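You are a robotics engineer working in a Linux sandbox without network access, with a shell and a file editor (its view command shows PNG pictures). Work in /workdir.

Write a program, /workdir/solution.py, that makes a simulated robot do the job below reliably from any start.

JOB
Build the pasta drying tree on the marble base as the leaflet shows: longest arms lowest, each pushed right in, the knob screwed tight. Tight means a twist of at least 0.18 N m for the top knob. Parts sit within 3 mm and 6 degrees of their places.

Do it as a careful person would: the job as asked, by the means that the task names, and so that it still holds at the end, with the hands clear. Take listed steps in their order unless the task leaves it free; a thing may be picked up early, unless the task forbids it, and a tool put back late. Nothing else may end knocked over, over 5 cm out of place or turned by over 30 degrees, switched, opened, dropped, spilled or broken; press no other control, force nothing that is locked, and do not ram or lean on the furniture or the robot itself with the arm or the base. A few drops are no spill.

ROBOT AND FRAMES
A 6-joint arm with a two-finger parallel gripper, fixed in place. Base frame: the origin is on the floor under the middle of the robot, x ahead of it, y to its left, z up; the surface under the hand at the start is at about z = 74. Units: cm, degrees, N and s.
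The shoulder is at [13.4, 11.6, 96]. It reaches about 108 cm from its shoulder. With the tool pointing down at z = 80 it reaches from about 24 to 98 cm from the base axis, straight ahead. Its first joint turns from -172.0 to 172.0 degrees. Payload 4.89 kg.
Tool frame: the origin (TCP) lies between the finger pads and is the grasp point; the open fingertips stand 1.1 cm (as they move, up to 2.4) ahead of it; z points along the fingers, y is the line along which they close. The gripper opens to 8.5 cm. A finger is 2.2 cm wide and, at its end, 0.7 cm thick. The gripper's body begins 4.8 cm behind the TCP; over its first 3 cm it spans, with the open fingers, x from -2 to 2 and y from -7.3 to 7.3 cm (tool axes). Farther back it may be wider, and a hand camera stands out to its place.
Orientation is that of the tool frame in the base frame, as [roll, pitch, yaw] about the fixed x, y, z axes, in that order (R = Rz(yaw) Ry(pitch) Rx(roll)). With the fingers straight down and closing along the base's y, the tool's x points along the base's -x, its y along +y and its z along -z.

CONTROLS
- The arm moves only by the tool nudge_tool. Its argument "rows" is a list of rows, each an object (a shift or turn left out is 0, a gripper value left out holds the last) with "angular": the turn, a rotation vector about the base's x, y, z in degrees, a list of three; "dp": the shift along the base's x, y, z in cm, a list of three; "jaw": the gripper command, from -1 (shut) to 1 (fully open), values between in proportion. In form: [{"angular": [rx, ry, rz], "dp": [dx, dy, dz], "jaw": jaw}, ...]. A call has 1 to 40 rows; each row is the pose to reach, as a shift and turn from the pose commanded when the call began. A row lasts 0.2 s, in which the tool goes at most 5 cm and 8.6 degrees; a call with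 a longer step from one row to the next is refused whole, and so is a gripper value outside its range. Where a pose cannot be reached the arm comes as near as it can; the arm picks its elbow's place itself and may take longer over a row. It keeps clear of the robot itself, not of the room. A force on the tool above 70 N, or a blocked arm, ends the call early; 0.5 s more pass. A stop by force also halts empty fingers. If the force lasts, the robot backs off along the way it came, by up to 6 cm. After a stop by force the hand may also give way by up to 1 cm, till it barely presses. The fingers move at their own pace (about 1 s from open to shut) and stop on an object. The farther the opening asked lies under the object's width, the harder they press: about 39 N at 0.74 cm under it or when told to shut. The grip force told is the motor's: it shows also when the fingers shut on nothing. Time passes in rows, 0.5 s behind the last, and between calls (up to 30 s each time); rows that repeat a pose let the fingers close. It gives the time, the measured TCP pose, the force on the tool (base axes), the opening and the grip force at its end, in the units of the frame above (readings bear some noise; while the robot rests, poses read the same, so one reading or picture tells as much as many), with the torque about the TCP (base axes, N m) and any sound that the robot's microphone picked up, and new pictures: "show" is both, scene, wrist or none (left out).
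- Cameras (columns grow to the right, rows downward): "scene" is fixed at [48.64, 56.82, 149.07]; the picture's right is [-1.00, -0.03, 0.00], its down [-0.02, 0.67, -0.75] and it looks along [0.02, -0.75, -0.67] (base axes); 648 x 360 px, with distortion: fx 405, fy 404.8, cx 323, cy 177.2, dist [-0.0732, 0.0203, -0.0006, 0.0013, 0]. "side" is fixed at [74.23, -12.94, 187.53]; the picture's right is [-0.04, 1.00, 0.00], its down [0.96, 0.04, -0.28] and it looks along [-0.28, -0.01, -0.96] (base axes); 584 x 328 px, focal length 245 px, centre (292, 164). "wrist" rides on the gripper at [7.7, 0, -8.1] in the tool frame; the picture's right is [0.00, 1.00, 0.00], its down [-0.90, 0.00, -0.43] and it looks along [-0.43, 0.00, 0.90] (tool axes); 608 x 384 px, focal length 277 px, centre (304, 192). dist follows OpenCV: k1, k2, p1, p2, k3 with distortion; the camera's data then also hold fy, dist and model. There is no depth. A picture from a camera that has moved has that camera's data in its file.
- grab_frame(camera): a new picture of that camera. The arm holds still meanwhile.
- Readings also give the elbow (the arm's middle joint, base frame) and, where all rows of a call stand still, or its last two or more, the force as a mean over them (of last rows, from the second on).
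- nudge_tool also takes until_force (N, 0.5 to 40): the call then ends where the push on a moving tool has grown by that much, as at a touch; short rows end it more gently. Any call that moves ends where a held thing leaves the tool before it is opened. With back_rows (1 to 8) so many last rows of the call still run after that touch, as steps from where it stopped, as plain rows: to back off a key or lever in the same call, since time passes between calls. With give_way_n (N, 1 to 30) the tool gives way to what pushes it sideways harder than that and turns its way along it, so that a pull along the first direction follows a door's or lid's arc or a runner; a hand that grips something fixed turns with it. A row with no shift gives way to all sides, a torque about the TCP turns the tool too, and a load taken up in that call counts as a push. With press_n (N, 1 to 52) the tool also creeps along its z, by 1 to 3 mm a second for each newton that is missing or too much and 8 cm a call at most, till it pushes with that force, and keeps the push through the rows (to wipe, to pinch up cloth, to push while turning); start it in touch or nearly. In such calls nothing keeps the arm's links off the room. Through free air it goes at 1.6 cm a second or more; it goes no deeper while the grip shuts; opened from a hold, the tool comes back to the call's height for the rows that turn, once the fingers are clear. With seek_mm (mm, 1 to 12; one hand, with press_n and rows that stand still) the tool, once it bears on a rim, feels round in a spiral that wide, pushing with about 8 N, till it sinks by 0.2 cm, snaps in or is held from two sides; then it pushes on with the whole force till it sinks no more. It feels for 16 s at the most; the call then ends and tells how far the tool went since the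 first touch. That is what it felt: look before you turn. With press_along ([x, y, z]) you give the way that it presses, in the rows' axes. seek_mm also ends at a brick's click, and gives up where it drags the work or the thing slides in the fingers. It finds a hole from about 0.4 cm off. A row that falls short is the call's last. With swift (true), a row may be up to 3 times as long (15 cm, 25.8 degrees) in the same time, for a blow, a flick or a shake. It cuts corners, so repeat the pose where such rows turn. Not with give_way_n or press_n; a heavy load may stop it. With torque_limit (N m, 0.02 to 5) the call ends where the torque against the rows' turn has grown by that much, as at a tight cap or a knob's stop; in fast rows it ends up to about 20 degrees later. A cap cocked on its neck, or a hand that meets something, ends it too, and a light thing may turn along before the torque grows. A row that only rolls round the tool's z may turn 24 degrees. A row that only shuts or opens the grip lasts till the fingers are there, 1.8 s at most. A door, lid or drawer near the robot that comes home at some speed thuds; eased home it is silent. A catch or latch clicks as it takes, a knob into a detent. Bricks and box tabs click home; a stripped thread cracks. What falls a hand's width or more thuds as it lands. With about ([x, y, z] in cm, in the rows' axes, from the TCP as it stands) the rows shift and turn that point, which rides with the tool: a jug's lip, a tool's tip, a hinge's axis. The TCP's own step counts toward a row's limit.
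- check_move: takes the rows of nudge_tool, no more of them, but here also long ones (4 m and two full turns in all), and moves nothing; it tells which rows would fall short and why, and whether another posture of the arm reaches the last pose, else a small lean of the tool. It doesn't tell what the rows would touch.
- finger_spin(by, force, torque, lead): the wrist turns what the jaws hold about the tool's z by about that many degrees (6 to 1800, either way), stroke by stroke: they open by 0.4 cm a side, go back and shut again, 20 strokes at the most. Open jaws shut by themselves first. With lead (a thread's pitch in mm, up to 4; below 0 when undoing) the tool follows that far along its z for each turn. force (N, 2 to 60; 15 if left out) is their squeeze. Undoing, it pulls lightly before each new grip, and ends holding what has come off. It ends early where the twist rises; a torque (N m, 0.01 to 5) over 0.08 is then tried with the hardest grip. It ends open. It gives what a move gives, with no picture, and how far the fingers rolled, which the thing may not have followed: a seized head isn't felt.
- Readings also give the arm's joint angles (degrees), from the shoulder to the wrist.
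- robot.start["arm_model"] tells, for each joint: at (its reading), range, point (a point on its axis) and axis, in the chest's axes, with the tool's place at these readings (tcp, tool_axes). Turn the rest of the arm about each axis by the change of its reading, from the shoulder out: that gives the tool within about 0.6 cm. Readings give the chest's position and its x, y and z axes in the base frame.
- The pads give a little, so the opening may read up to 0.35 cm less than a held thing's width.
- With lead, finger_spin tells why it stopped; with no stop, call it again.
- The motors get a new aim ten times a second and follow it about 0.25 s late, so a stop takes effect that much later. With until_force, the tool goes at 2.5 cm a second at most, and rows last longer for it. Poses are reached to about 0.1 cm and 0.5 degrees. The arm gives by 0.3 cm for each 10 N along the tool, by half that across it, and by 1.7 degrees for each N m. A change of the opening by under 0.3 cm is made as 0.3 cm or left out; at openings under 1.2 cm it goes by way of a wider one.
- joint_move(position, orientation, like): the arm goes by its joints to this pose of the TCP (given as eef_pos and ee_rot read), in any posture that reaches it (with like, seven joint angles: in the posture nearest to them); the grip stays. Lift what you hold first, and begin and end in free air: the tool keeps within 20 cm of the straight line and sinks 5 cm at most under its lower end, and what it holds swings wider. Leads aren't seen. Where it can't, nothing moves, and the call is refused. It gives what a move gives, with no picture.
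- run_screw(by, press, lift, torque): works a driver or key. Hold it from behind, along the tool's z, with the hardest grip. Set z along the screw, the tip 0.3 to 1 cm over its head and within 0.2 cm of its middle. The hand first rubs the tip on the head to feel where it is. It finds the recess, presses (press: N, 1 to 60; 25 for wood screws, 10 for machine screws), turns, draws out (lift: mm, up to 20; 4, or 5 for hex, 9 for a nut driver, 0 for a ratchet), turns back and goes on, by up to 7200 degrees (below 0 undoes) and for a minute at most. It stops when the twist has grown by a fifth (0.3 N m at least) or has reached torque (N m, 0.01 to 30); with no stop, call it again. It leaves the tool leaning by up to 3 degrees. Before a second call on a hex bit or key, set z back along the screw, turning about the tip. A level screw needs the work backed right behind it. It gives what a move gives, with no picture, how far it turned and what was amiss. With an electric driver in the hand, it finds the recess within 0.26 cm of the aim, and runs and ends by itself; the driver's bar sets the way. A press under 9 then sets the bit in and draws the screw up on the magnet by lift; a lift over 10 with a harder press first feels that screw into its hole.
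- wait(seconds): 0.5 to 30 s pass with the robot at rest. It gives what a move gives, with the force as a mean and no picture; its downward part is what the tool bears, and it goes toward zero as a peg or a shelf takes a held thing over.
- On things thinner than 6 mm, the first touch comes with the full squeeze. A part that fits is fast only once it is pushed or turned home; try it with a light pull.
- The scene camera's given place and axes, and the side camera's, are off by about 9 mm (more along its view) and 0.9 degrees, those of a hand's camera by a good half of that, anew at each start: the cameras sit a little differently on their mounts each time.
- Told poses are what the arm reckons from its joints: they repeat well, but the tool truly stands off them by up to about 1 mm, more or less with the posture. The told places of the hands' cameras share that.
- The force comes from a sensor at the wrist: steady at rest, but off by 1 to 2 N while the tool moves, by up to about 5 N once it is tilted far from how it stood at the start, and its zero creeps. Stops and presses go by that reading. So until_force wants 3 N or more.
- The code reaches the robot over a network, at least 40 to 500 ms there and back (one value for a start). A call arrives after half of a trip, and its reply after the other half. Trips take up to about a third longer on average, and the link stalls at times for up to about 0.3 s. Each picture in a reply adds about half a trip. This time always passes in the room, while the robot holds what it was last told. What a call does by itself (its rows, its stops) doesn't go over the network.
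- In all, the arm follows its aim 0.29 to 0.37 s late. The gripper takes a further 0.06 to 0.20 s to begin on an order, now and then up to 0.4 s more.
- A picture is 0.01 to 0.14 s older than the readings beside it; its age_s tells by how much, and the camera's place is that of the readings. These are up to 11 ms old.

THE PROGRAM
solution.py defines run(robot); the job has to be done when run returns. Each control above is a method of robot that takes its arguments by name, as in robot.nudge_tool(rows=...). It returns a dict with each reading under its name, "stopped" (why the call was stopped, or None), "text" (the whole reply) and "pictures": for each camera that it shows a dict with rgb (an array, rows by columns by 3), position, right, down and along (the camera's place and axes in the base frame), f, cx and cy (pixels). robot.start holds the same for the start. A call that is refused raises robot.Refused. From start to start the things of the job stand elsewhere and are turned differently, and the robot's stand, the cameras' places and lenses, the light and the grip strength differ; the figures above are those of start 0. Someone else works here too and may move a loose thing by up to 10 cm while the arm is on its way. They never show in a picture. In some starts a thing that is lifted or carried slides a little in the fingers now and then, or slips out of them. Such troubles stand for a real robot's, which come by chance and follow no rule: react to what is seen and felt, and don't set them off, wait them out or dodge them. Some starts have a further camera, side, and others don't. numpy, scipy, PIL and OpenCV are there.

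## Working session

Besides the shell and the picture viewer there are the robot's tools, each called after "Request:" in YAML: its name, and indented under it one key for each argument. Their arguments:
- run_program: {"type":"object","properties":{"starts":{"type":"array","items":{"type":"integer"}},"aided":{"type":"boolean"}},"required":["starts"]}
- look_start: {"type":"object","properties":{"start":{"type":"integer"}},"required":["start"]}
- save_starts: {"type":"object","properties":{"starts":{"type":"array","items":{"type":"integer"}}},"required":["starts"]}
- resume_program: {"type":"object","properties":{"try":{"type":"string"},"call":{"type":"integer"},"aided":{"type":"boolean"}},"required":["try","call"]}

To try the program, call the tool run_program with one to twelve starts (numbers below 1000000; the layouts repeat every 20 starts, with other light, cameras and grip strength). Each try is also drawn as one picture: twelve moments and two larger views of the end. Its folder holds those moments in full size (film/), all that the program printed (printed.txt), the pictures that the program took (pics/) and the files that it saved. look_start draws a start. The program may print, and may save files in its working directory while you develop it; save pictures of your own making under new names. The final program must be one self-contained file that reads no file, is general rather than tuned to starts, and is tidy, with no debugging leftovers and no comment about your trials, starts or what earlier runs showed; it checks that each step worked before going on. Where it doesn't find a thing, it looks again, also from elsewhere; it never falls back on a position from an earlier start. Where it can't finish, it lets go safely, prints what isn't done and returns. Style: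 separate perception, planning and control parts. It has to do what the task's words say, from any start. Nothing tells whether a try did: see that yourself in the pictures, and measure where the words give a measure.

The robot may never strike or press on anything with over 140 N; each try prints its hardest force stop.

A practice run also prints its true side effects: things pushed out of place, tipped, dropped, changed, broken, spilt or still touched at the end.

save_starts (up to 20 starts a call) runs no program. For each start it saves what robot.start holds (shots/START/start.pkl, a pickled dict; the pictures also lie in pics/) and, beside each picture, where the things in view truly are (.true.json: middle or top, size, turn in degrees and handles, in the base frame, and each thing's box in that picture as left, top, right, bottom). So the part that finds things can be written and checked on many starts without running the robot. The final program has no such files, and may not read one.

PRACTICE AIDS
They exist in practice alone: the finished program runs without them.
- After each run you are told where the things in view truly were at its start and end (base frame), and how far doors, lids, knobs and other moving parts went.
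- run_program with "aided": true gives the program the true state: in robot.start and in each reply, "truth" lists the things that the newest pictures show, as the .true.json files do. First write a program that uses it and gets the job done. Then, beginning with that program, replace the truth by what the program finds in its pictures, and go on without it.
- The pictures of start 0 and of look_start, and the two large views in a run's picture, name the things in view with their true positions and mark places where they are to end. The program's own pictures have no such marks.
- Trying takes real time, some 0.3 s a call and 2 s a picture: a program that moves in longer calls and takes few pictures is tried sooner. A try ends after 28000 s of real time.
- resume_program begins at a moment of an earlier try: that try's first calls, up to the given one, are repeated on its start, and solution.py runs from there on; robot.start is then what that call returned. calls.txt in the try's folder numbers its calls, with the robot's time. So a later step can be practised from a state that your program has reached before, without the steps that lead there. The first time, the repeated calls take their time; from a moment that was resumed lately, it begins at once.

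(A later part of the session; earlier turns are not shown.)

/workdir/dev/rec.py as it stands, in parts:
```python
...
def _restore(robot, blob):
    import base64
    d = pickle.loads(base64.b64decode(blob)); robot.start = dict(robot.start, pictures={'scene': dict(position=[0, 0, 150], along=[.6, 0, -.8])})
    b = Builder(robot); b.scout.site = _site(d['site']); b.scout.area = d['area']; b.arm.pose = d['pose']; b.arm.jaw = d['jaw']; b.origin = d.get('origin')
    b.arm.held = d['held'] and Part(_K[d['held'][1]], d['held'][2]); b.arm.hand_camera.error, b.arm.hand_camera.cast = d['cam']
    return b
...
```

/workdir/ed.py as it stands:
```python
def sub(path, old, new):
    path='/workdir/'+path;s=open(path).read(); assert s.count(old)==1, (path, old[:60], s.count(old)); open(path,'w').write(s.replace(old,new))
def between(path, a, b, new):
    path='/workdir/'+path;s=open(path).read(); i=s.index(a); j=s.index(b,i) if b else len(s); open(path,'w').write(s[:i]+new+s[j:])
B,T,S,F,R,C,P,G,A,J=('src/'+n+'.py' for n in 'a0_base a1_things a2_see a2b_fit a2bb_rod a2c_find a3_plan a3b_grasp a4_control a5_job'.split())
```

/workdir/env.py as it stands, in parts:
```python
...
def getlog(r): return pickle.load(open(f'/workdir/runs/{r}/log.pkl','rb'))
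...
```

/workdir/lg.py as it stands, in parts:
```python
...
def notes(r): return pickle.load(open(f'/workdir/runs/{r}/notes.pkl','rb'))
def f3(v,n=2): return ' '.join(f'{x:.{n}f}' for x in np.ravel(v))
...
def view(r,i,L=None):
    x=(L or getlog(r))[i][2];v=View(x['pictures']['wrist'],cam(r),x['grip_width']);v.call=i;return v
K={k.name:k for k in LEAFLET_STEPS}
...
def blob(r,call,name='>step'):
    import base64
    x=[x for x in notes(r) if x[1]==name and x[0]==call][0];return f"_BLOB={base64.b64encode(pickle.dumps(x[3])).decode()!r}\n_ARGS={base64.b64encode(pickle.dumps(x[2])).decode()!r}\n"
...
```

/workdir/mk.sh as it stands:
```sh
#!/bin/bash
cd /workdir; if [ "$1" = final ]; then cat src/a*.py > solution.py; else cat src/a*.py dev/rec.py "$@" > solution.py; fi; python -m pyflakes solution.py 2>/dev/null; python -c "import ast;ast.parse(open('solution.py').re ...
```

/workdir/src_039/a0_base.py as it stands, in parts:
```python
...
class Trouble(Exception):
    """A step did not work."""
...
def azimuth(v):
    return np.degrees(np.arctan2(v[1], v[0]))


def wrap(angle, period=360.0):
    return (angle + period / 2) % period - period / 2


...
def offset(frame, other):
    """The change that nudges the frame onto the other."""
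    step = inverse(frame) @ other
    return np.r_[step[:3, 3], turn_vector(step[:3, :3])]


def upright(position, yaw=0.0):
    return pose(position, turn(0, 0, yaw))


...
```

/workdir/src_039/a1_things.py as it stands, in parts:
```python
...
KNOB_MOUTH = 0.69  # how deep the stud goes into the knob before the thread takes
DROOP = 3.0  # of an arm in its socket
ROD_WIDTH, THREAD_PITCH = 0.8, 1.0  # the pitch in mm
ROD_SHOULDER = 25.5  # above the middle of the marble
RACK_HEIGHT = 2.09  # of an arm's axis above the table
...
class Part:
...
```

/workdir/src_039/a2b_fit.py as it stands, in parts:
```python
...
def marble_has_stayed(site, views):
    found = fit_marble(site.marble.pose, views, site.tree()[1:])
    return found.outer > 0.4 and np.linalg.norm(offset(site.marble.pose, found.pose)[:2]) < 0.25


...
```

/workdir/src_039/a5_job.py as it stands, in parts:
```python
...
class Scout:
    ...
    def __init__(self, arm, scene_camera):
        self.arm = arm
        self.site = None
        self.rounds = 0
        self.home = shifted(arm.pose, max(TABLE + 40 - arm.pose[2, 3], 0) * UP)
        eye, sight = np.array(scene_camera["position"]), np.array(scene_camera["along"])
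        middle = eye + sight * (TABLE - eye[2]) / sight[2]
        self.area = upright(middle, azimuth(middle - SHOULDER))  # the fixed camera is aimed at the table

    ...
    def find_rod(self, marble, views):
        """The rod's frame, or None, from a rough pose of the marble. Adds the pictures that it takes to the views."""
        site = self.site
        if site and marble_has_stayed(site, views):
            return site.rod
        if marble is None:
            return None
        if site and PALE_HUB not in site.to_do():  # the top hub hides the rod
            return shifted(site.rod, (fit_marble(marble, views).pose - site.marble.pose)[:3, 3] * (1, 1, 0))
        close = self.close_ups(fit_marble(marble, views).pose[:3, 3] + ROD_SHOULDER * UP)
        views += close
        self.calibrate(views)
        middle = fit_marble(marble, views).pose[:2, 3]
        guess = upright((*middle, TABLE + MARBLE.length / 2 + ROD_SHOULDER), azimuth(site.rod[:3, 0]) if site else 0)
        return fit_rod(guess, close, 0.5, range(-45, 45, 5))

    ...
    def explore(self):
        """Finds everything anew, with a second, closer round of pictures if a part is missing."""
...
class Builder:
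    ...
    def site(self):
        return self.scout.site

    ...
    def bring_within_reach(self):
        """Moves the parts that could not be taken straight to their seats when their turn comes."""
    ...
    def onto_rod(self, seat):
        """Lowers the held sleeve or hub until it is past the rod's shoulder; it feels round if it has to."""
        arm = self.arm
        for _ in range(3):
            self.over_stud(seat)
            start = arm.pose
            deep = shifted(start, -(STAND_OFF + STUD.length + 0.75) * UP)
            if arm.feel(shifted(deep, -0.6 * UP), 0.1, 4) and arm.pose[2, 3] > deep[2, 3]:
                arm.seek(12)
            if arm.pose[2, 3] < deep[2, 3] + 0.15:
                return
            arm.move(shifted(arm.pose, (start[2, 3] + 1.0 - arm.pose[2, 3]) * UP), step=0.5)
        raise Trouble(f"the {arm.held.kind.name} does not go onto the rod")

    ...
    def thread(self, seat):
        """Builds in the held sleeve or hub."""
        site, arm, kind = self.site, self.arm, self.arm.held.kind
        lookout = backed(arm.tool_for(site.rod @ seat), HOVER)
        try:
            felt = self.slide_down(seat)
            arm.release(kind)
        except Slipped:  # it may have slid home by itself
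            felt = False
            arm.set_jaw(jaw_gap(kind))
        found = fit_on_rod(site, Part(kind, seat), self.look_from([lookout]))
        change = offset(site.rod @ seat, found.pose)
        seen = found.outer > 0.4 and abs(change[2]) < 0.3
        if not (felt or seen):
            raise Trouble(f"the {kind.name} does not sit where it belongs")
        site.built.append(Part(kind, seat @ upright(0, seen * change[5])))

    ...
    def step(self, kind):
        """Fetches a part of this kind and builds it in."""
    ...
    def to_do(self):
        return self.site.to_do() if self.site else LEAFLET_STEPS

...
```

```bash
cd /workdir && python lg.py 039_start1053 70 85 | cut -c1-170; python - <<'E'
from lg import *
r='039_start1053';L=getlog(r)
for i in range(77,83): print(i,L[i][2]['text'][:700].replace('\n',' | ')[95:330], (L[i][2]['stopped'] or '')[:260])
ims=[cv2.resize(cv2.cvtColor(L[i][2]['pictures']['wrist']['rgb'],cv2.COLOR_RGB2BGR)[110:384,150:458],None,fx=2,fy=2,interpolation=cv2.INTER_CUBIC) for i in (76,301)]
cv2.imwrite('v/a.png',np.hstack(ims))
E
```

```text
70 200s 7r[0.8 -2.7 -2.1] until_force=7 @ 90.58 -38.67 76.35 F 0.4 -0.7 -0.1 w7.63 
71 202s 1r[0.0 0.0 0.0]  @ 90.58 -38.65 76.34 F 0.3 -0.6 0.1 w5.60 
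72 204s 5r[0.0 0.0 6.0]  @ 90.56 -38.65 82.33 F 0.8 -0.7 -1.1 w5.60 
73 206s 9r[-30.5 -3.1 17.3]  @ 60.02 -41.71 99.76 F 0.3 -0.6 -0.9 w5.60 
74 208s look @ 60.03 -41.70 99.73 F 0.4 -0.7 -1.2 w5.60 
75 209s 3r[-8.0 0.7 -0.0]  @ 52.11 -40.95 99.67 F 0.2 -0.8 -0.9 w5.60 
76 210s look @ 52.12 -40.95 99.66 F 0.6 -0.6 -1.0 w5.60 
    fit_held pale hub -0.01 0.04 -1.15 -0.18 0.10 0.97
    fit_rod 0.11 0.08 0.00 0.00 0.00 0.00
77 213s 6r[3.5 -6.3 7.4]  @ 55.62 -47.27 107.10 F 0.0 -0.5 -1.1 w5.56 
78 220s 40r[0.0 -0.0 -3.9] until_force=4 @ 55.63 -47.17 104.15 F 0.2 0.0 -0.4 w5.56 stopped in row 34: the force on the tool changed by as much as was ask
79 241s 2r[0.0 0.0 0.0] press_n=12 seek_mm=2 @ 55.50 -46.87 96.22 F 0.0 -0.4 -0.8 w5.56 
80 244s 12r[0.0 -0.0 -5.7] until_force=22 @ 55.50 -46.87 90.49 F 0.0 -0.2 -0.4 w5.56 
81 247s 22r[-0.0 0.0 -2.2] until_force=10 @ 55.48 -46.81 89.92 F 0.7 -0.5 0.5 w5.56 stopped in row 12: the force on the tool changed by as much as was ask
    <slide_down True
82 249s 1r[0.0 0.0 0.0]  @ 55.47 -46.91 89.94 F 0.5 -0.3 -0.6 w7.63 
83 251s 6r[0.9 5.8 3.9]  @ 56.41 -41.17 93.75 F 0.4 -0.7 -0.9 w7.63 
84 252s 2r[-0.4 -0.6 -0.8]  @ 56.06 -41.73 93.06 F 0.3 -0.2 -0.9 w7.63 
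85 253s look @ 56.08 -41.76 93.03 F 0.5 -0.5 -0.6 w7.63 
    fit_on_rod -0.15 -0.19 -0.14 -0.00 -0.01 3.06 | nan 0.86 0.77
    >step long arm
    plan_part tilt 33 roll 0 cost 4.1
77  -0.5, -1.1] | torque: [-0.02, 0.03, 0.12] | grip_width: 5.56 | grasp_force: 30.4 | joint angles: [-41.6, 21.6, 0.0, 99.0, 158.0, 130.7, -139.4] | elbow: [18.22, -9.89, 135.5] | joints allow a turn about the tool's z of: [310.0, -30.0] 
78 , 0.0, -0.4] | torque: [0.09, 0.03, 0.1] | grip_width: 5.56 | grasp_force: 30.5 | joint angles: [-41.5, 23.7, 0.0, 100.9, 161.9, 130.7, -139.3] | elbow: [19.29, -10.82, 134.9] | joints allow a turn about the tool's z of: [310.0, -30.0] stopped in row 34: the force on the tool changed by as much as was asked; the commanded pose now lies on the row's line, as far along as the tool got
79  -0.4, -0.8] | mean force: [0.78, 0.97, 4.63] | torque: [0.01, 0.01, 0.13] | grip_width: 5.56 | grasp_force: 30.0 | joint angles: [-40.1, 32.4, 0.0, 104.0, 174.1, 135.7, -136.4] | elbow: [23.91, -14.11, 131.9] | joints allow a turn abo 
80  -0.2, -0.4] | torque: [0.02, 0.01, 0.14] | grip_width: 5.56 | grasp_force: 29.7 | joint angles: [-40.1, 38.5, 0.0, 105.0, 181.1, 135.7, -136.5] | elbow: [26.69, -16.49, 129.3] | joints allow a turn about the tool's z of: [310.0, -40.0 
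81 , -0.5, 0.5] | torque: [-0.07, 0.06, 0.06] | grip_width: 5.56 | grasp_force: 29.9 | joint angles: [-40.1, 39.2, 0.0, 105.0, 181.9, 135.8, -136.5] | elbow: [27.0, -16.8, 128.91] | joints allow a turn about the tool's z of: [310.0, -40.0 stopped in row 12: the force on the tool changed by as much as was asked; the commanded pose now lies on the row's line, as far along as the tool got
82 , -0.3, -0.6] | mean force: [0.52, -0.44, -0.48] | torque: [-0.04, 0.05, 0.08] | grip_width: 7.63 | grasp_force: 0.0 | joint angles: [-40.1, 39.3, 0.0, 104.9, 182.1, 135.9, -136.7] | elbow: [27.0, -16.8, 128.91] | joints allow a turn a 
```

View /workdir/v/a.png

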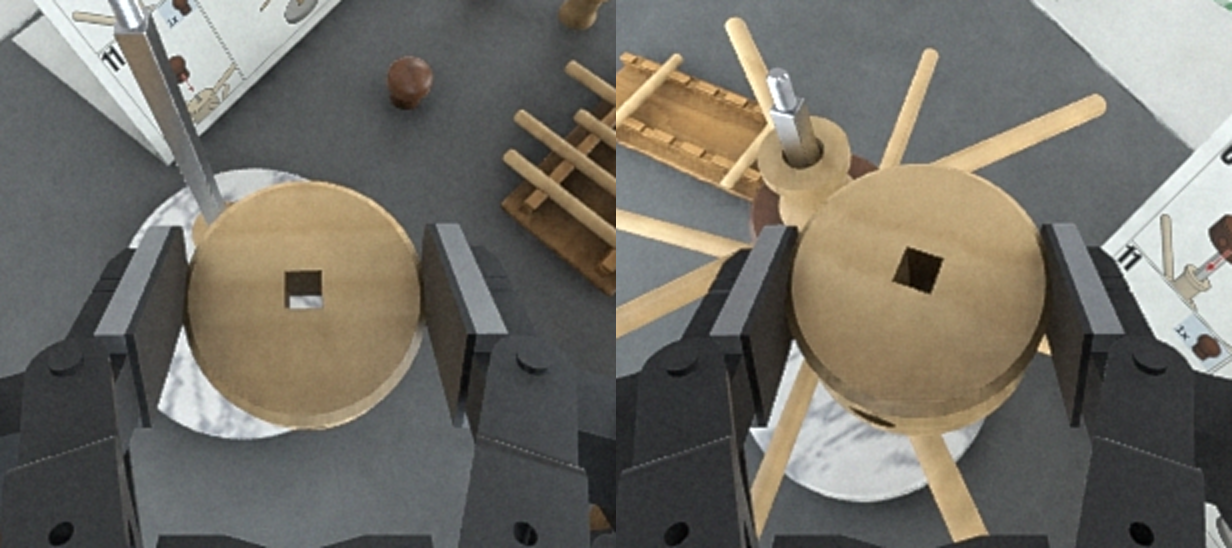

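```bash
cd /workdir && cat > t64.py <<'E'
from lg import *
import glob,os
rows=[]
for d in sorted(glob.glob('runs/03[4689]_*')):
    r=os.path.basename(d);cur=None
    for c,name,args,res in notes(r):
        if name=='fit_on_rod' and 'hub' in args[0][1][1] and res[2][1]>.4:
            rod=args[0][0]['rod'];cur=[r,c,args[0][1][1],offset(rod@args[0][1][2],res[1])[5],res[2][2],[],rod];rows.append(cur)
        if name=='fit_hub' and cur and res[2][2]>.6: cur[5].append(wrap(azimuth(res[1][:3,0])-azimuth(cur[6][:3,0]),90))
a=np.array([(x[3],np.mean(x[5]),x[4]) for x in rows if x[5]])
print(len(a),'thread',a[:,0].std(),'later',a[:,1].std(),'diff',(a[:,0]-a[:,1]).std())
for x in rows:
    if x[5] and (abs(x[3])>1.3 or abs(np.mean(x[5]))>1.5): print(x[0][4:],x[1],x[2],f3(x[3:5],1),'|',f3(x[5],1))
E
python t64.py
```

```text
144 thread 0.6192714965153919 later 0.6642799605010075 diff 0.5864947164049208
start1002 99 pale hub 1.5 1.0 | 1.2 1.1 0.5 0.3
start1006 83 pale hub -1.4 0.9 | -0.8 -1.1 -1.2 -2.6
start1017 101 pale hub 1.4 0.9 | 0.6 1.2 2.0 0.9
start1048 98 pale hub -1.6 1.0 | -1.7 -0.7 -0.3 -1.5
start1053 85 pale hub 3.1 0.8 | 3.6 3.9 4.0 4.0
start1053 309 pale hub 0.4 1.0 | 0.4 2.1 2.8 3.3
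start1060 72 pale hub 1.8 0.9 | 1.0 0.0 1.1 0.9
start1060 293 pale hub 1.3 1.0 | 0.1 0.6 0.9 0.2
```

```bash
cd /workdir && python - <<'E'
from ed import *
sub(J,'''        self.rounds = 0
        self.home''','''        self.rounds = 0
        self.rod_in_doubt = False  # whether the rod is to be measured anew even if the marble has stayed
        self.home''')
sub(J,'''        site = self.site
        if site and marble_has_stayed(site, views):
            return site.rod
        if marble is None:''','''        site = self.site
        if site and not self.rod_in_doubt and marble_has_stayed(site, views):
            return site.rod
        self.rod_in_doubt = False
        if marble is None:''')
sub(J,'''        raise Trouble(f"the {arm.held.kind.name} does not go onto the rod")''','''        self.scout.rod_in_doubt = True
        raise Trouble(f"the {arm.held.kind.name} does not go onto the rod")''')
sub(J,'''        site.built.append(Part(kind, seat @ upright(0, seen * change[5])))''','''        turned = change[5] if seen else 0.0
        play = np.clip(turned, -HUB_PLAY, HUB_PLAY)
        site.rod = site.rod @ upright(0, turned - play)  # beyond its play, a hub turns only with the rod
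        site.built.append(Part(kind, seat @ upright(0, play)))''')
sub(T,'''DROOP = 3.0  # of an arm in its socket
''','''DROOP = 3.0  # of an arm in its socket
HUB_PLAY = 1.0  # how far a hub may turn on the rod, either way
''')
E
./mk.sh; python unused.py | head -3; python - <<'E'
from lg import *
r='039_start1053';N=notes(r)
print([(c,a[0]) for c,name,a,res in N if name=='>step'][:12])
open('/tmp/exp.py','w').write(blob(r,289)+'''
def experiment(robot):
    b = _restore(robot, _BLOB)
    print("before", b.site.rod[:2, 3], azimuth(b.site.rod[:3, 0]))
    b.scout.rounds, b.scout.rod_in_doubt = 1, True
    b.scout.explore()
    print("after", b.site.rod[:2, 3], azimuth(b.site.rod[:3, 0]), len(b.site.loose))
    b.bring_within_reach()
    for _ in range(2):
        b.step(b.to_do()[0])
        print("built", b.site.rod[:2, 3], azimuth(b.site.rod[:3, 0]))
''')
E
./mk.sh /tmp/exp.py; tail -3 dev/rec.py; sed -n 288,291p runs/039_start1053/calls.txt | cut -c1-120
```

```text
unused: ['time', 'sys', '_restore']
run {'_REC'}
undefined: {'base64'}
[(45, 'long sleeve'), (65, 'pale hub'), (85, 'long arm'), (103, 'long arm'), (121, 'long arm'), (140, 'long arm'), (158, 'short sleeve'), (177, 'dark hub'), (197, 'medium arm'), (215, 'medium arm'), (233, 'medium arm'), (251, 'medium arm')]
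    try: (globals().get('experiment') or _run)(robot)
    except Exception: print(traceback.format_exc()[-900:])
    finally: robot.save()
288 711.1 s nudge_tool
289 712.1 s nudge_tool
290 717.5 s nudge_tool
291 718.6 s nudge_tool
```

```bash
cd /workdir; ls; cat mk.sh; cat /tmp/exp.py; wc -l src/*.py; diff -r src src_039
```

```text
dev
ed.py
env.py
fake.py
gt.pkl
lc.py
lg.py
mk.sh
ortho.py
ortho2.py
pics
reg.sh
runs
shots
sites.pkl
sm.sh
solution.py
src
src_019
src_024
src_026
src_033
src_036
src_038
src_039
start0
t.py
t10.py
t11.py
t12.py
t13.py
t14.py
t15.py
t16.py
t17.py
t18.py
t19.py
t2.py
t20.py
t21.py
t22.py
t23.py
t24.py
t25.py
t26.py
t27.py
t28.py
t29.py
t3.py
t30.py
t31.py
t32.py
t33.py
t34.py
t35.py
t36.py
t37.py
t38.py
t39.py
t4.py
t40.py
t41.py
t42.py
t43.py
t44.py
t45.py
t46.py
t47.py
t48.py
t49.py
t5.py
t50.py
t51.py
t52.py
t53.py
t54.py
t55.py
t56.py
t57.py
t58.py
t59.py
t6.py
t60.py
t61.py
t62.py
t63.py
t64.py
t7.py
t8.py
t9.py
t_kin.py
t_plan.py
tr.py
unused.py
v
vw.py
#!/bin/bash
cd /workdir; if [ "$1" = final ]; then cat src/a*.py > solution.py; else cat src/a*.py dev/rec.py "$@" > solution.py; fi; python -m pyflakes solution.py 2>/dev/null; python -c "import ast;ast.parse(open('solution.py').read())"
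_BLOB='gASV6RIAAAAAAAB9lCiMBHNpdGWUfZQojAV0YWJsZZSMBVNvbGlklIwWbnVtcHkuX2NvcmUubXVsdGlhcnJheZSMDF9yZWNvbnN0cnVjdJSTlIwFbnVtcHmUjAduZGFycmF5lJOUSwCFlEMBYpSHlFKUKEsBSwRLBIaUaAiMBWR0eXBllJOUjAJmOJSJiIeUUpQoSwOMATyUTk5OSv////9K/////0sAdJRiiUOA9dkGwDLZ5j87jQ4se2fmPwAAAAAAAAAAjgRJ9+JIT0A7jQ4se2fmv/XZBsAy2eY/AAAAAAAAAADAe/+sKKVHwAAAAAAAAAAAAAAAAAAAAAD////////vPwAAAAAAAFJAAAAAAAAAAAAAAAAAAAAAAAAAAAAAAAAAAAAAAAAA8D+UdJRiR0A7gAAAAAAAR0BOAAAAAAAAR0AAAAAAAAAAh5SHlIwHbGVhZmxldJRoB2gKSwCFlGgMh5RSlChLAUsESwSGlGgUiUOA7Odrteym5j+IWTNVTprmPwAAAAAAAAAAXggumKQhR0CIWTNVTprmv+zna7XspuY/AAAAAAAAAADAOlvn5TZSwAAAAAAAAAAAAAAAAAAAAAD////////vPwAAAAAAgFJAAAAAAAAAAAAAAAAAAAAAAAAAAAAAAAAAAAAAAAAA8D+UdJRijANyb2SUaAdoCksAhZRoDIeUUpQoSwFLBEsEhpRoFIlDgKaX0SBJ2u8/WO2I5FiJuD8AAAAAAAAAALXJoHYhoEtAWe2I5FiJuL+ml9EgSdrvPwAAAAAAAAAA6XjQFvPnR8AAAAAAAAAAAAAAAAAAAAAAAQAAAAAA8D/NzMzMzCxZQAAAAAAAAAAAAAAAAAAAAAAAAAAAAAAAAAAAAAAAAPA/lHSUYowFbG9vc2WUXZQojARQYXJ0lIwJc2hvcnQgYXJtlGgHaApLAIWUaAyHlFKUKEsBSwRLBIaUaBSJQ4D4TDwM1oYIPyN1EUi8tci/uHlz3edl7z+XC2w3hlpRQGXb9rrBsOK+Hb4M3udl77+oeaBHvLXIv5YDkgGs10DA4CZk////7z+CACCtUDWTPsxDhCam9wi/I8iJwlwGU0AAAAAAAAAAAAAAAAAAAAAAAAAAAAAAAAAAAAAAAADwP5R0lGKHlGgraCxoB2gKSwCFlGgMh5RSlChLAUsESwSGlGgUiUOASOhVwlfnEL/IrifobA/Jv8fJQyt2Ye8/TUVnZrD1UUAvAkgO3mfsPpkhZyx2Ye+/W7Um52wPyb/PLoqYwRk1wGyo1f7//+8/gfyy3NwVpj5e87J3j0URPxdrlMhDBlNAAAAAAAAAAAAAAAAAAAAAAAAAAAAAAAAAAAAAAAAA8D+UdJRih5RoK4wEa25vYpRoB2gKSwCFlGgMh5RSlChLAUsESwSGlGgUiUOAA0Bg/f//7z+JvMVzmWUZv0r3M7AMsPS+GiQFMAdARUD7NehuomUZPyK+Sv3//+8/0k30197I+z75D8/1fl9PwCYgSUVcr/Q+YrChL2LJ+76EALX////vP/BXSQrW/1JAAAAAAAAAAAAAAAAAAAAAAAAAAAAAAAAAAAAAAAAA8D+UdJRih5RoK2gsaAdoCksAhZRoDIeUUpQoSwFLBEsEhpRoFIlDgMrvc1S01gE/JRLYWmpO6T9Va4J74ZXjv9TEvqXnrTtARkv/RdIeB79rZgR84ZXjP8kVL1pqTuk/rGiaZFJUS8Chzir////vP7VVwRaHR3Y+F5TNosQzDT9oaYCuiAZTQAAAAAAAAAAAAAAAAAAAAAAAAAAAAAAAAAAAAAAAAPA/lHSUYoeUaCtoLGgHaApLAIWUaAyHlFKUKEsBSwRLBIaUaBSJQ4D5yo3AfoITv5AXtNARSek/XveUwsec47+TWw1pGZs2QE0zdzh1MRo/vVgBxcec4z8tVVDNEUnpP+EUaoSUR03ATknV+///7z/Jpe+wVGbEvvYfJxXCUyC/1VxScLYGU0AAAAAAAAAAAAAAAAAAAAAAAAAAAAAAAAAAAAAAAADwP5R0lGKHlGgrjAhwYWxlIGh1YpRoB2gKSwCFlGgMh5RSlChLAUsESwSGlGgUiUOAdVOoZwsGxL9c5C+UJJvvvwAAAAAAAAAAB5OI4lE4VEBc5C+UJJvvP3VTqGcLBsS/AAAAAAAAAACQtOyuofgMwAAAAAAAAAAAAAAAAAAAAAAAAAAAAADwP83MzMzMzFJAAAAAAAAAAAAAAAAAAAAAAAAAAAAAAAAAAAAAAAAA8D+UdJRih5RljAVyYWNrc5RdlChoBGgHaApLAIWUaAyHlFKUKEsBSwRLBIaUaBSJQ4BpNGO0THDvP9NtQiuh3sc/AAAAAAAAAACe0hPj+7lRQNVtQiuh3se/aTRjt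Exw7z8AAAAAAAAAACXQsedz3TnAAAAAAAAAAAAAAAAAAAAAAP7//////+8/AAAAAACAUkAAAAAAAAAAAAAAAAAAAAAAAAAAAAAAAAAAAAAAAADwP5R0lGJHQBOkztMzMzNHQCWKOPmZmZpHQAC4UeuFHriHlIeUaARoB2gKSwCFlGgMh5RSlChLAUsESwSGlGgUiUOAyBnxC8CC6T8H+mERhVHjvwAAAAAAAAAAsPrCOS14OkAI+mERhVHjP8gZ8QvAguk/AAAAAAAAAAAfdTSLUslLwAAAAAAAAAAAAAAAAAAAAAD////////vPwAAAAAAgFJAAAAAAAAAAAAAAAAAAAAAAAAAAAAAAAAAAAAAAAAA8D+UdJRiR0Al2XyZmZmaR0AT3dvTMzMzR0AAuFHrhR64h5SHlGWMBWJ1aWx0lF2UKGgrjAtsb25nIHNsZWV2ZZRoB2gKSwCFlGgMh5RSlChLAUsESwSGlGgUiUOAFMRhfvT/3z+TI6s6frbrvwAAAAAAAAAAAAAAAAAAAACUI6s6frbrPxbEYX70/98/AAAAAAAAAAAAAAAAAAAAAAAAAAAAAAAAAAAAAAAAAAABAAAAAADwP9DMzMzMTDPAAAAAAAAAAAAAAAAAAAAAAAAAAAAAAAAAAAAAAAAA8D+UdJRih5RoK2hRaAdoCksAhZRoDIeUUpQoSwFLBEsEhpRoFIlDgHyL8iq0U6s/ULwl0VL07z8AAAAAAAAAAAAAAAAAAAAAULwl0VL07794i/IqtFOrPwAAAAAAAAAAAAAAAAAAAAAAAAAAAAAAAAAAAAAAAAAAAgAAAAAA8D9AMzMzMzMqwAAAAAAAAAAAAAAAAAAAAAAAAAAAAAAAAAAAAAAAAPA/lHSUYoeUaCuMCGxvbmcgYXJtlGgHaApLAIWUaAyHlFKUKEsBSwRLBIaUaBSJQ4BGsvBFDBd7Pt6luAj07++/sjCxJvgDsD+nFuo3iIvov+yr0RQUKzs+kDCxJvgDsL8NprgI9O/vv5zd9KXP6yFA6v//////7z/YMRFwqCR7PuN+L5g+F1S9SjMzMzMzKsAAAAAAAAAAAAAAAAAAAAAAAAAAAAAAAAAAAAAAAADwP5R0lGKHlGgraHxoB2gKSwCFlGgMh5RSlChLAUsESwSGlGgUiUOAOytwtRaWKb+nEZ2VTgmxP52CNALX7e8/ZFpPa/wbIsDMxx1u+PlnP8l8nAHO7e+/UkpHY1MJsT/DJxqbhvbYv7w0Sfr2/+8/P2enfZsHaD8OaDZe122AvUczMzMzMyrAAAAAAAAAAAAAAAAAAAAAAAAAAAAAAAAAAAAAAAAA8D+UdJRih5RoK2h8aAdoCksAhZRoDIeUUpQoSwFLBEsEhpRoFIlDgL0nqdezIJK/c3VFLLzbsL9lrwZy7uzvvznOqVYXJSFAg2V59oKT0D8B9Yc1t9TuP1t00Pz0dLG/yfDZ5nW45z98nT5lIefuP/uAjIppndC//oI7qozTEL5IMzMzMzMqwAAAAAAAAAAAAAAAAAAAAAAAAAAAAAAAAAAAAAAAAPA/lHSUYoeUaCtofGgHaApLAIWUaAyHlFKUKEsBSwRLBIaUaBSJQ4Cw8inyKITQv+Yx4J620O4/jaB0xE70s7/NUDgc6uXaP5rC7v04qZS/p4MG0zJGsz8IzL19E+fvP11Hi1svZyHAzKO/qMno7j/ymJQvEJHQPwbPex3FHuc8SDMzMzMzKsAAAAAAAAAAAAAAAAAAAAAAAAAAAAAAAAAAAAAAAADwP5R0lGKHlGgrjAxzaG9ydCBzbGVldmWUaAdoCksAhZRoDIeUUpQoSwFLBEsEhpRoFIlDgA33pYHEkeQ/tlh6kmSD6L8AAAAAAAAAAAAAAAAAAAAAtVh6kmSD6D8O96WBxJHkPwAAAAAAAAAAAAAAAAAAAAAAAAAAAAAAAAAAAAAAAAAAAgAAAAAA8D9AMzMzMzMkwAAAAAAAAAAAAAAAAAAAAAAAAAAAAAAAAAAAAAAAAPA/lHSUYoeUaCuMCGRhcmsgaHVilGgHaApLAIWUaAyHlFKUKEsBSwRLBIaUaBSJQ4Cbl0tlOrD0Pto/5f///+8/AAAAAAAAAAAAAAAAAAAAANo/5f///++/IXhLZTqw9D4AAAAAAAAAAAAAAAAAAAAAAAAAAAAAAAAAAAAAAAAAAAIAAAAAAPA/gGZmZmZmHMAAAAAAAAAAAAAAAAAAAAAAAAAAAAAAAAAAAAAAAADwP5R0lGKHlGgrjAptZWRpdW0gYXJtlGgHaApLAIWUaAyHlFKUKEsBSwRLBIaUaBSJQ4CZxbCj7awqP2UUIfhPlOY/AcZgF+as5j83lZAFetEUwN5RDGT4ySq/truNB+as5r+b9+IHUJTmPwIyFaKu5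BTAhhSr6f//7z8OudBuD+cyv3aSLFCAZNm9kGZmZmZmHMAAAAAAAAAAAAAAAAAAAAAAAAAAAAAAAAAAAAAAAADwP5R0lGKHlGgraKloB2gKSwCFlGgMh5RSlChLAUsESwSGlGgUiUOAiF3Lm3tG8D7zApH4uQLnv5j6+Q/SPOa/LLgzHuKJFEDLjbuEAnXvvr+64w/SPOY/zwio+LkC578m4p7L07wUQLT73////+8/MbBtpSmi9j7k7Z3LQwc1PZBmZmZmZhzAAAAAAAAAAAAAAAAAAAAAAAAAAAAAAAAAAAAAAAAA8D+UdJRih5RoK2ipaAdoCksAhZRoDIeUUpQoSwFLBEsEhpRoFIlDgPM5fpsePBc/Y5Nk0CsU5j/wKpOevSnnv+qyV479QhVA5Ra9yzdgGD97TF6bvSnnP28Fc9MrFOY/uTab4RO0FMDW9ZH7///vP9hYrSF31iC/GvMw4YF8yj2QZmZmZmYcwAAAAAAAAAAAAAAAAAAAAAAAAAAAAAAAAAAAAAAAAPA/lHSUYoeUaCtoqWgHaApLAIWUaAyHlFKUKEsBSwRLBIaUaBSJQ4D+9qAFaYjVP0z9nisereK/7S7kXy6m5z8oG+jnr5kVwLAA5HVPn9c/8JfZfA595L/5YwdbrI7lv16hoi2aSRNAxu0ycCm56z/IDOv8s/bfP70AUrYMhC+9kGZmZmZmHMAAAAAAAAAAAAAAAAAAAAAAAAAAAAAAAAAAAAAAAADwP5R0lGKHlGgraJloB2gKSwCFlGgMh5RSlChLAUsESwSGlGgUiUOAOk34////7z8DbY9GXDLmPgAAAAAAAAAAAAAAAAAAAABSro9GXDLmvjhN+P///+8/AAAAAAAAAAAAAAAAAAAAAAAAAAAAAAAAAAAAAAAAAAACAAAAAADwP3BmZmZmZhDAAAAAAAAAAAAAAAAAAAAAAAAAAAAAAAAAAAAAAAAA8D+UdJRih5RldYwEaGVsZJROjARwb3NllGgHaApLAIWUaAyHlFKUKEsBSwRLBIaUaBSJQ4DGHFtVsZDmP9fojtB+zbi/YZ8zIAV65j+1kT4E6rFIQIDNleKNaLG//gONInXZ778wrIj+Iauxv2WY/94Ml0fADHmy77mV5j/6jU+NN6RNP1bCcGt8q+a/W1nVnV6mWUAAAAAAAAAAAAAAAAAAAAAAAAAAAAAAAAAAAAAAAADwP5R0lGKMA2phd5RoBYwGc2NhbGFylJOUaBGMAmY4lImIh5RSlChLA2gVTk5OSv////9K/////0sAdJRiQwgAAAAAAAAUQJSGlFKUjARhcmVhlGgHaApLAIWUaAyHlFKUKEsBSwRLBIaUaBSJQ4D12QbAMtnmPzuNDix7Z+Y/AAAAAAAAAACOBEn34khPQDuNDix7Z+a/9dkGwDLZ5j8AAAAAAAAAAMB7/6wopUfAAAAAAAAAAAAAAAAAAAAAAP///////+8/AAAAAACAUkAAAAAAAAAAAAAAAAAAAAAAAAAAAAAAAAAAAAAAAADwP5R0lGKMA2NhbZRoB2gKSwCFlGgMh5RSlChLAUsGhZRoFIlDMLiCQasHZsw/3W8LutXE3z/+rA9zvV7Zv5bMtvbHI3g/iSHcZgoc4b+K+3yQVZbgP5R0lGJHv5zUd4AAAACGlIwGb3JpZ2lulE51Lg=='
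_ARGS='gASVDwAAAAAAAABdlIwIcGFsZSBodWKUYS4='

def experiment(robot):
    b = _restore(robot, _BLOB)
    print("before", b.site.rod[:2, 3], azimuth(b.site.rod[:3, 0]))
    b.scout.rounds, b.scout.rod_in_doubt = 1, True
    b.scout.explore()
    print("after", b.site.rod[:2, 3], azimuth(b.site.rod[:3, 0]), len(b.site.loose))
    b.bring_within_reach()
    for _ in range(2):
        b.step(b.to_do()[0])
        print("built", b.site.rod[:2, 3], azimuth(b.site.rod[:3, 0]))
   125 src/a0_base.py
   130 src/a1_things.py
   111 src/a2_see.py
   276 src/a2b_fit.py
    58 src/a2bb_rod.py
   274 src/a2c_find.py
   167 src/a3_plan.py
   367 src/a3b_grasp.py
   160 src/a4_control.py
   524 src/a5_job.py
  2192 total
diff -r src/a1_things.py src_039/a1_things.py
66d65
< HUB_PLAY = 1.0  # how far a hub may turn on the rod, either way
diff -r src/a5_job.py src_039/a5_job.py
14d13
<         self.rod_in_doubt = False  # whether the rod is to be measured anew even if the marble has stayed
78c77
<         if site and not self.rod_in_doubt and marble_has_stayed(site, views):
---
>         if site and marble_has_stayed(site, views):
80d78
<         self.rod_in_doubt = False
314d311
<         self.scout.rod_in_doubt = True
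341,344c338
<         turned = change[5] if seen else 0.0
<         play = np.clip(turned, -HUB_PLAY, HUB_PLAY)
<         site.rod = site.rod @ upright(0, turned - play)  # beyond its play, a hub turns only with the rod
<         site.built.append(Part(kind, seat @ upright(0, play)))
---
>         site.built.append(Part(kind, seat @ upright(0, seen * change[5])))
```

Request:
resume_program:
  try: "039_start1053"
  call: 289

```text
start 1053: the program ran to its end; ended at 880 s after 67 calls; force stops 0; side effects: none; picture: runs/040_start1053/film.png
truly, at the start (base frame, cm): marble base middle [55.6, -48.0, 88.0], turned -141.0 degrees; long sleeve middle [15.4, -65.9, 79.0], turned -88.0 degrees; pale hub middle [90.8, -39.4, 75.2], turned -162.0 degrees; long arm middle [72.6, -17.9, 76.1], turned -11.0 degrees; long arm middle [30.4, -52.6, 76.1], turned -52.0 degrees; long arm middle [70.1, -30.5, 76.1], turned -11.0 degrees; long arm middle [25.3, -56.5, 76.1], turned -52.0 degrees; short sleeve middle [33.6, -73.8, 75.8], turned 158.0 degrees; dark hub middle [79.0, -38.0, 75.2], turned -45.0 degrees; medium arm middle [71.3, -24.2, 76.1], turned -11.0 degrees; medium arm middle [20.3, -60.5, 76.1], turned -52.0 degrees; medium arm middle [32.9, -50.7, 76.1], turned -52.0 degrees; medium arm middle [70.7, -27.3, 76.1], turned -11.0 degrees; short sleeve middle [26.6, -69.4, 75.8], turned 43.0 degrees; pale hub middle [75.5, -58.0, 75.2], turned -148.0 degrees; short arm middle [69.5, -33.6, 76.1], turned -11.0 degrees
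truly, at the end (base frame, cm): marble base middle [55.4, -47.8, 88.0], turned -136.0 degrees; long sleeve middle [55.4, -47.9, 81.4], turned 175.0 degrees; pale hub middle [55.4, -47.8, 87.6], turned 179.0 degrees; long arm middle [55.7, -39.0, 87.3], turned 88.0 degrees; long arm middle [46.5, -47.5, 87.3], turned 178.0 degrees; long arm middle [64.2, -47.9, 87.3], turned 0.0 degrees; long arm middle [54.9, -56.6, 87.3], turned -93.0 degrees; short sleeve middle [55.4, -47.8, 90.6], turned 161.0 degrees; dark hub middle [55.4, -47.8, 93.6], turned -47.0 degrees; medium arm middle [60.4, -53.2, 93.3], turned -47.0 degrees; medium arm middle [50.4, -42.5, 93.3], turned 133.0 degrees; medium arm middle [49.8, -52.8, 93.3], turned -139.0 degrees; medium arm middle [60.9, -43.0, 93.3], turned 41.0 degrees; short sleeve middle [55.4, -47.8, 96.6], turned 101.0 degrees; pale hub middle [55.4, -47.8, 99.6], turned -91.0 degrees; short arm middle [55.6, -42.0, 99.4], turned 88.0 degrees
before [ 55.251 -47.812] -5.500000000000001
after [ 55.326 -47.847] -2.5000000000000004 6
built [ 55.233 -47.83 ] -2.5000000000000004
built [ 55.233 -47.83 ] -2.5000000000000004
```

```bash
cd /workdir; ./mk.sh final; python unused.py; awk 'length>120' solution.py | wc -l; wc -l solution.py; grep -n "open(\|pickle\|truth\|imwrite\|\.save" solution.py; grep -n "print(" solution.py; cp -r src src_041; cp solution.py solution_final_041.py.bak
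```

```text
unused: ['run']
undefined: set()
0
2192 solution.py
2174:                print(f"Setback: {trouble}.")
2192:    print("Not done: " + "; ".join(undone) + "." if undone else "The tree is built and its knob is tight.")
```

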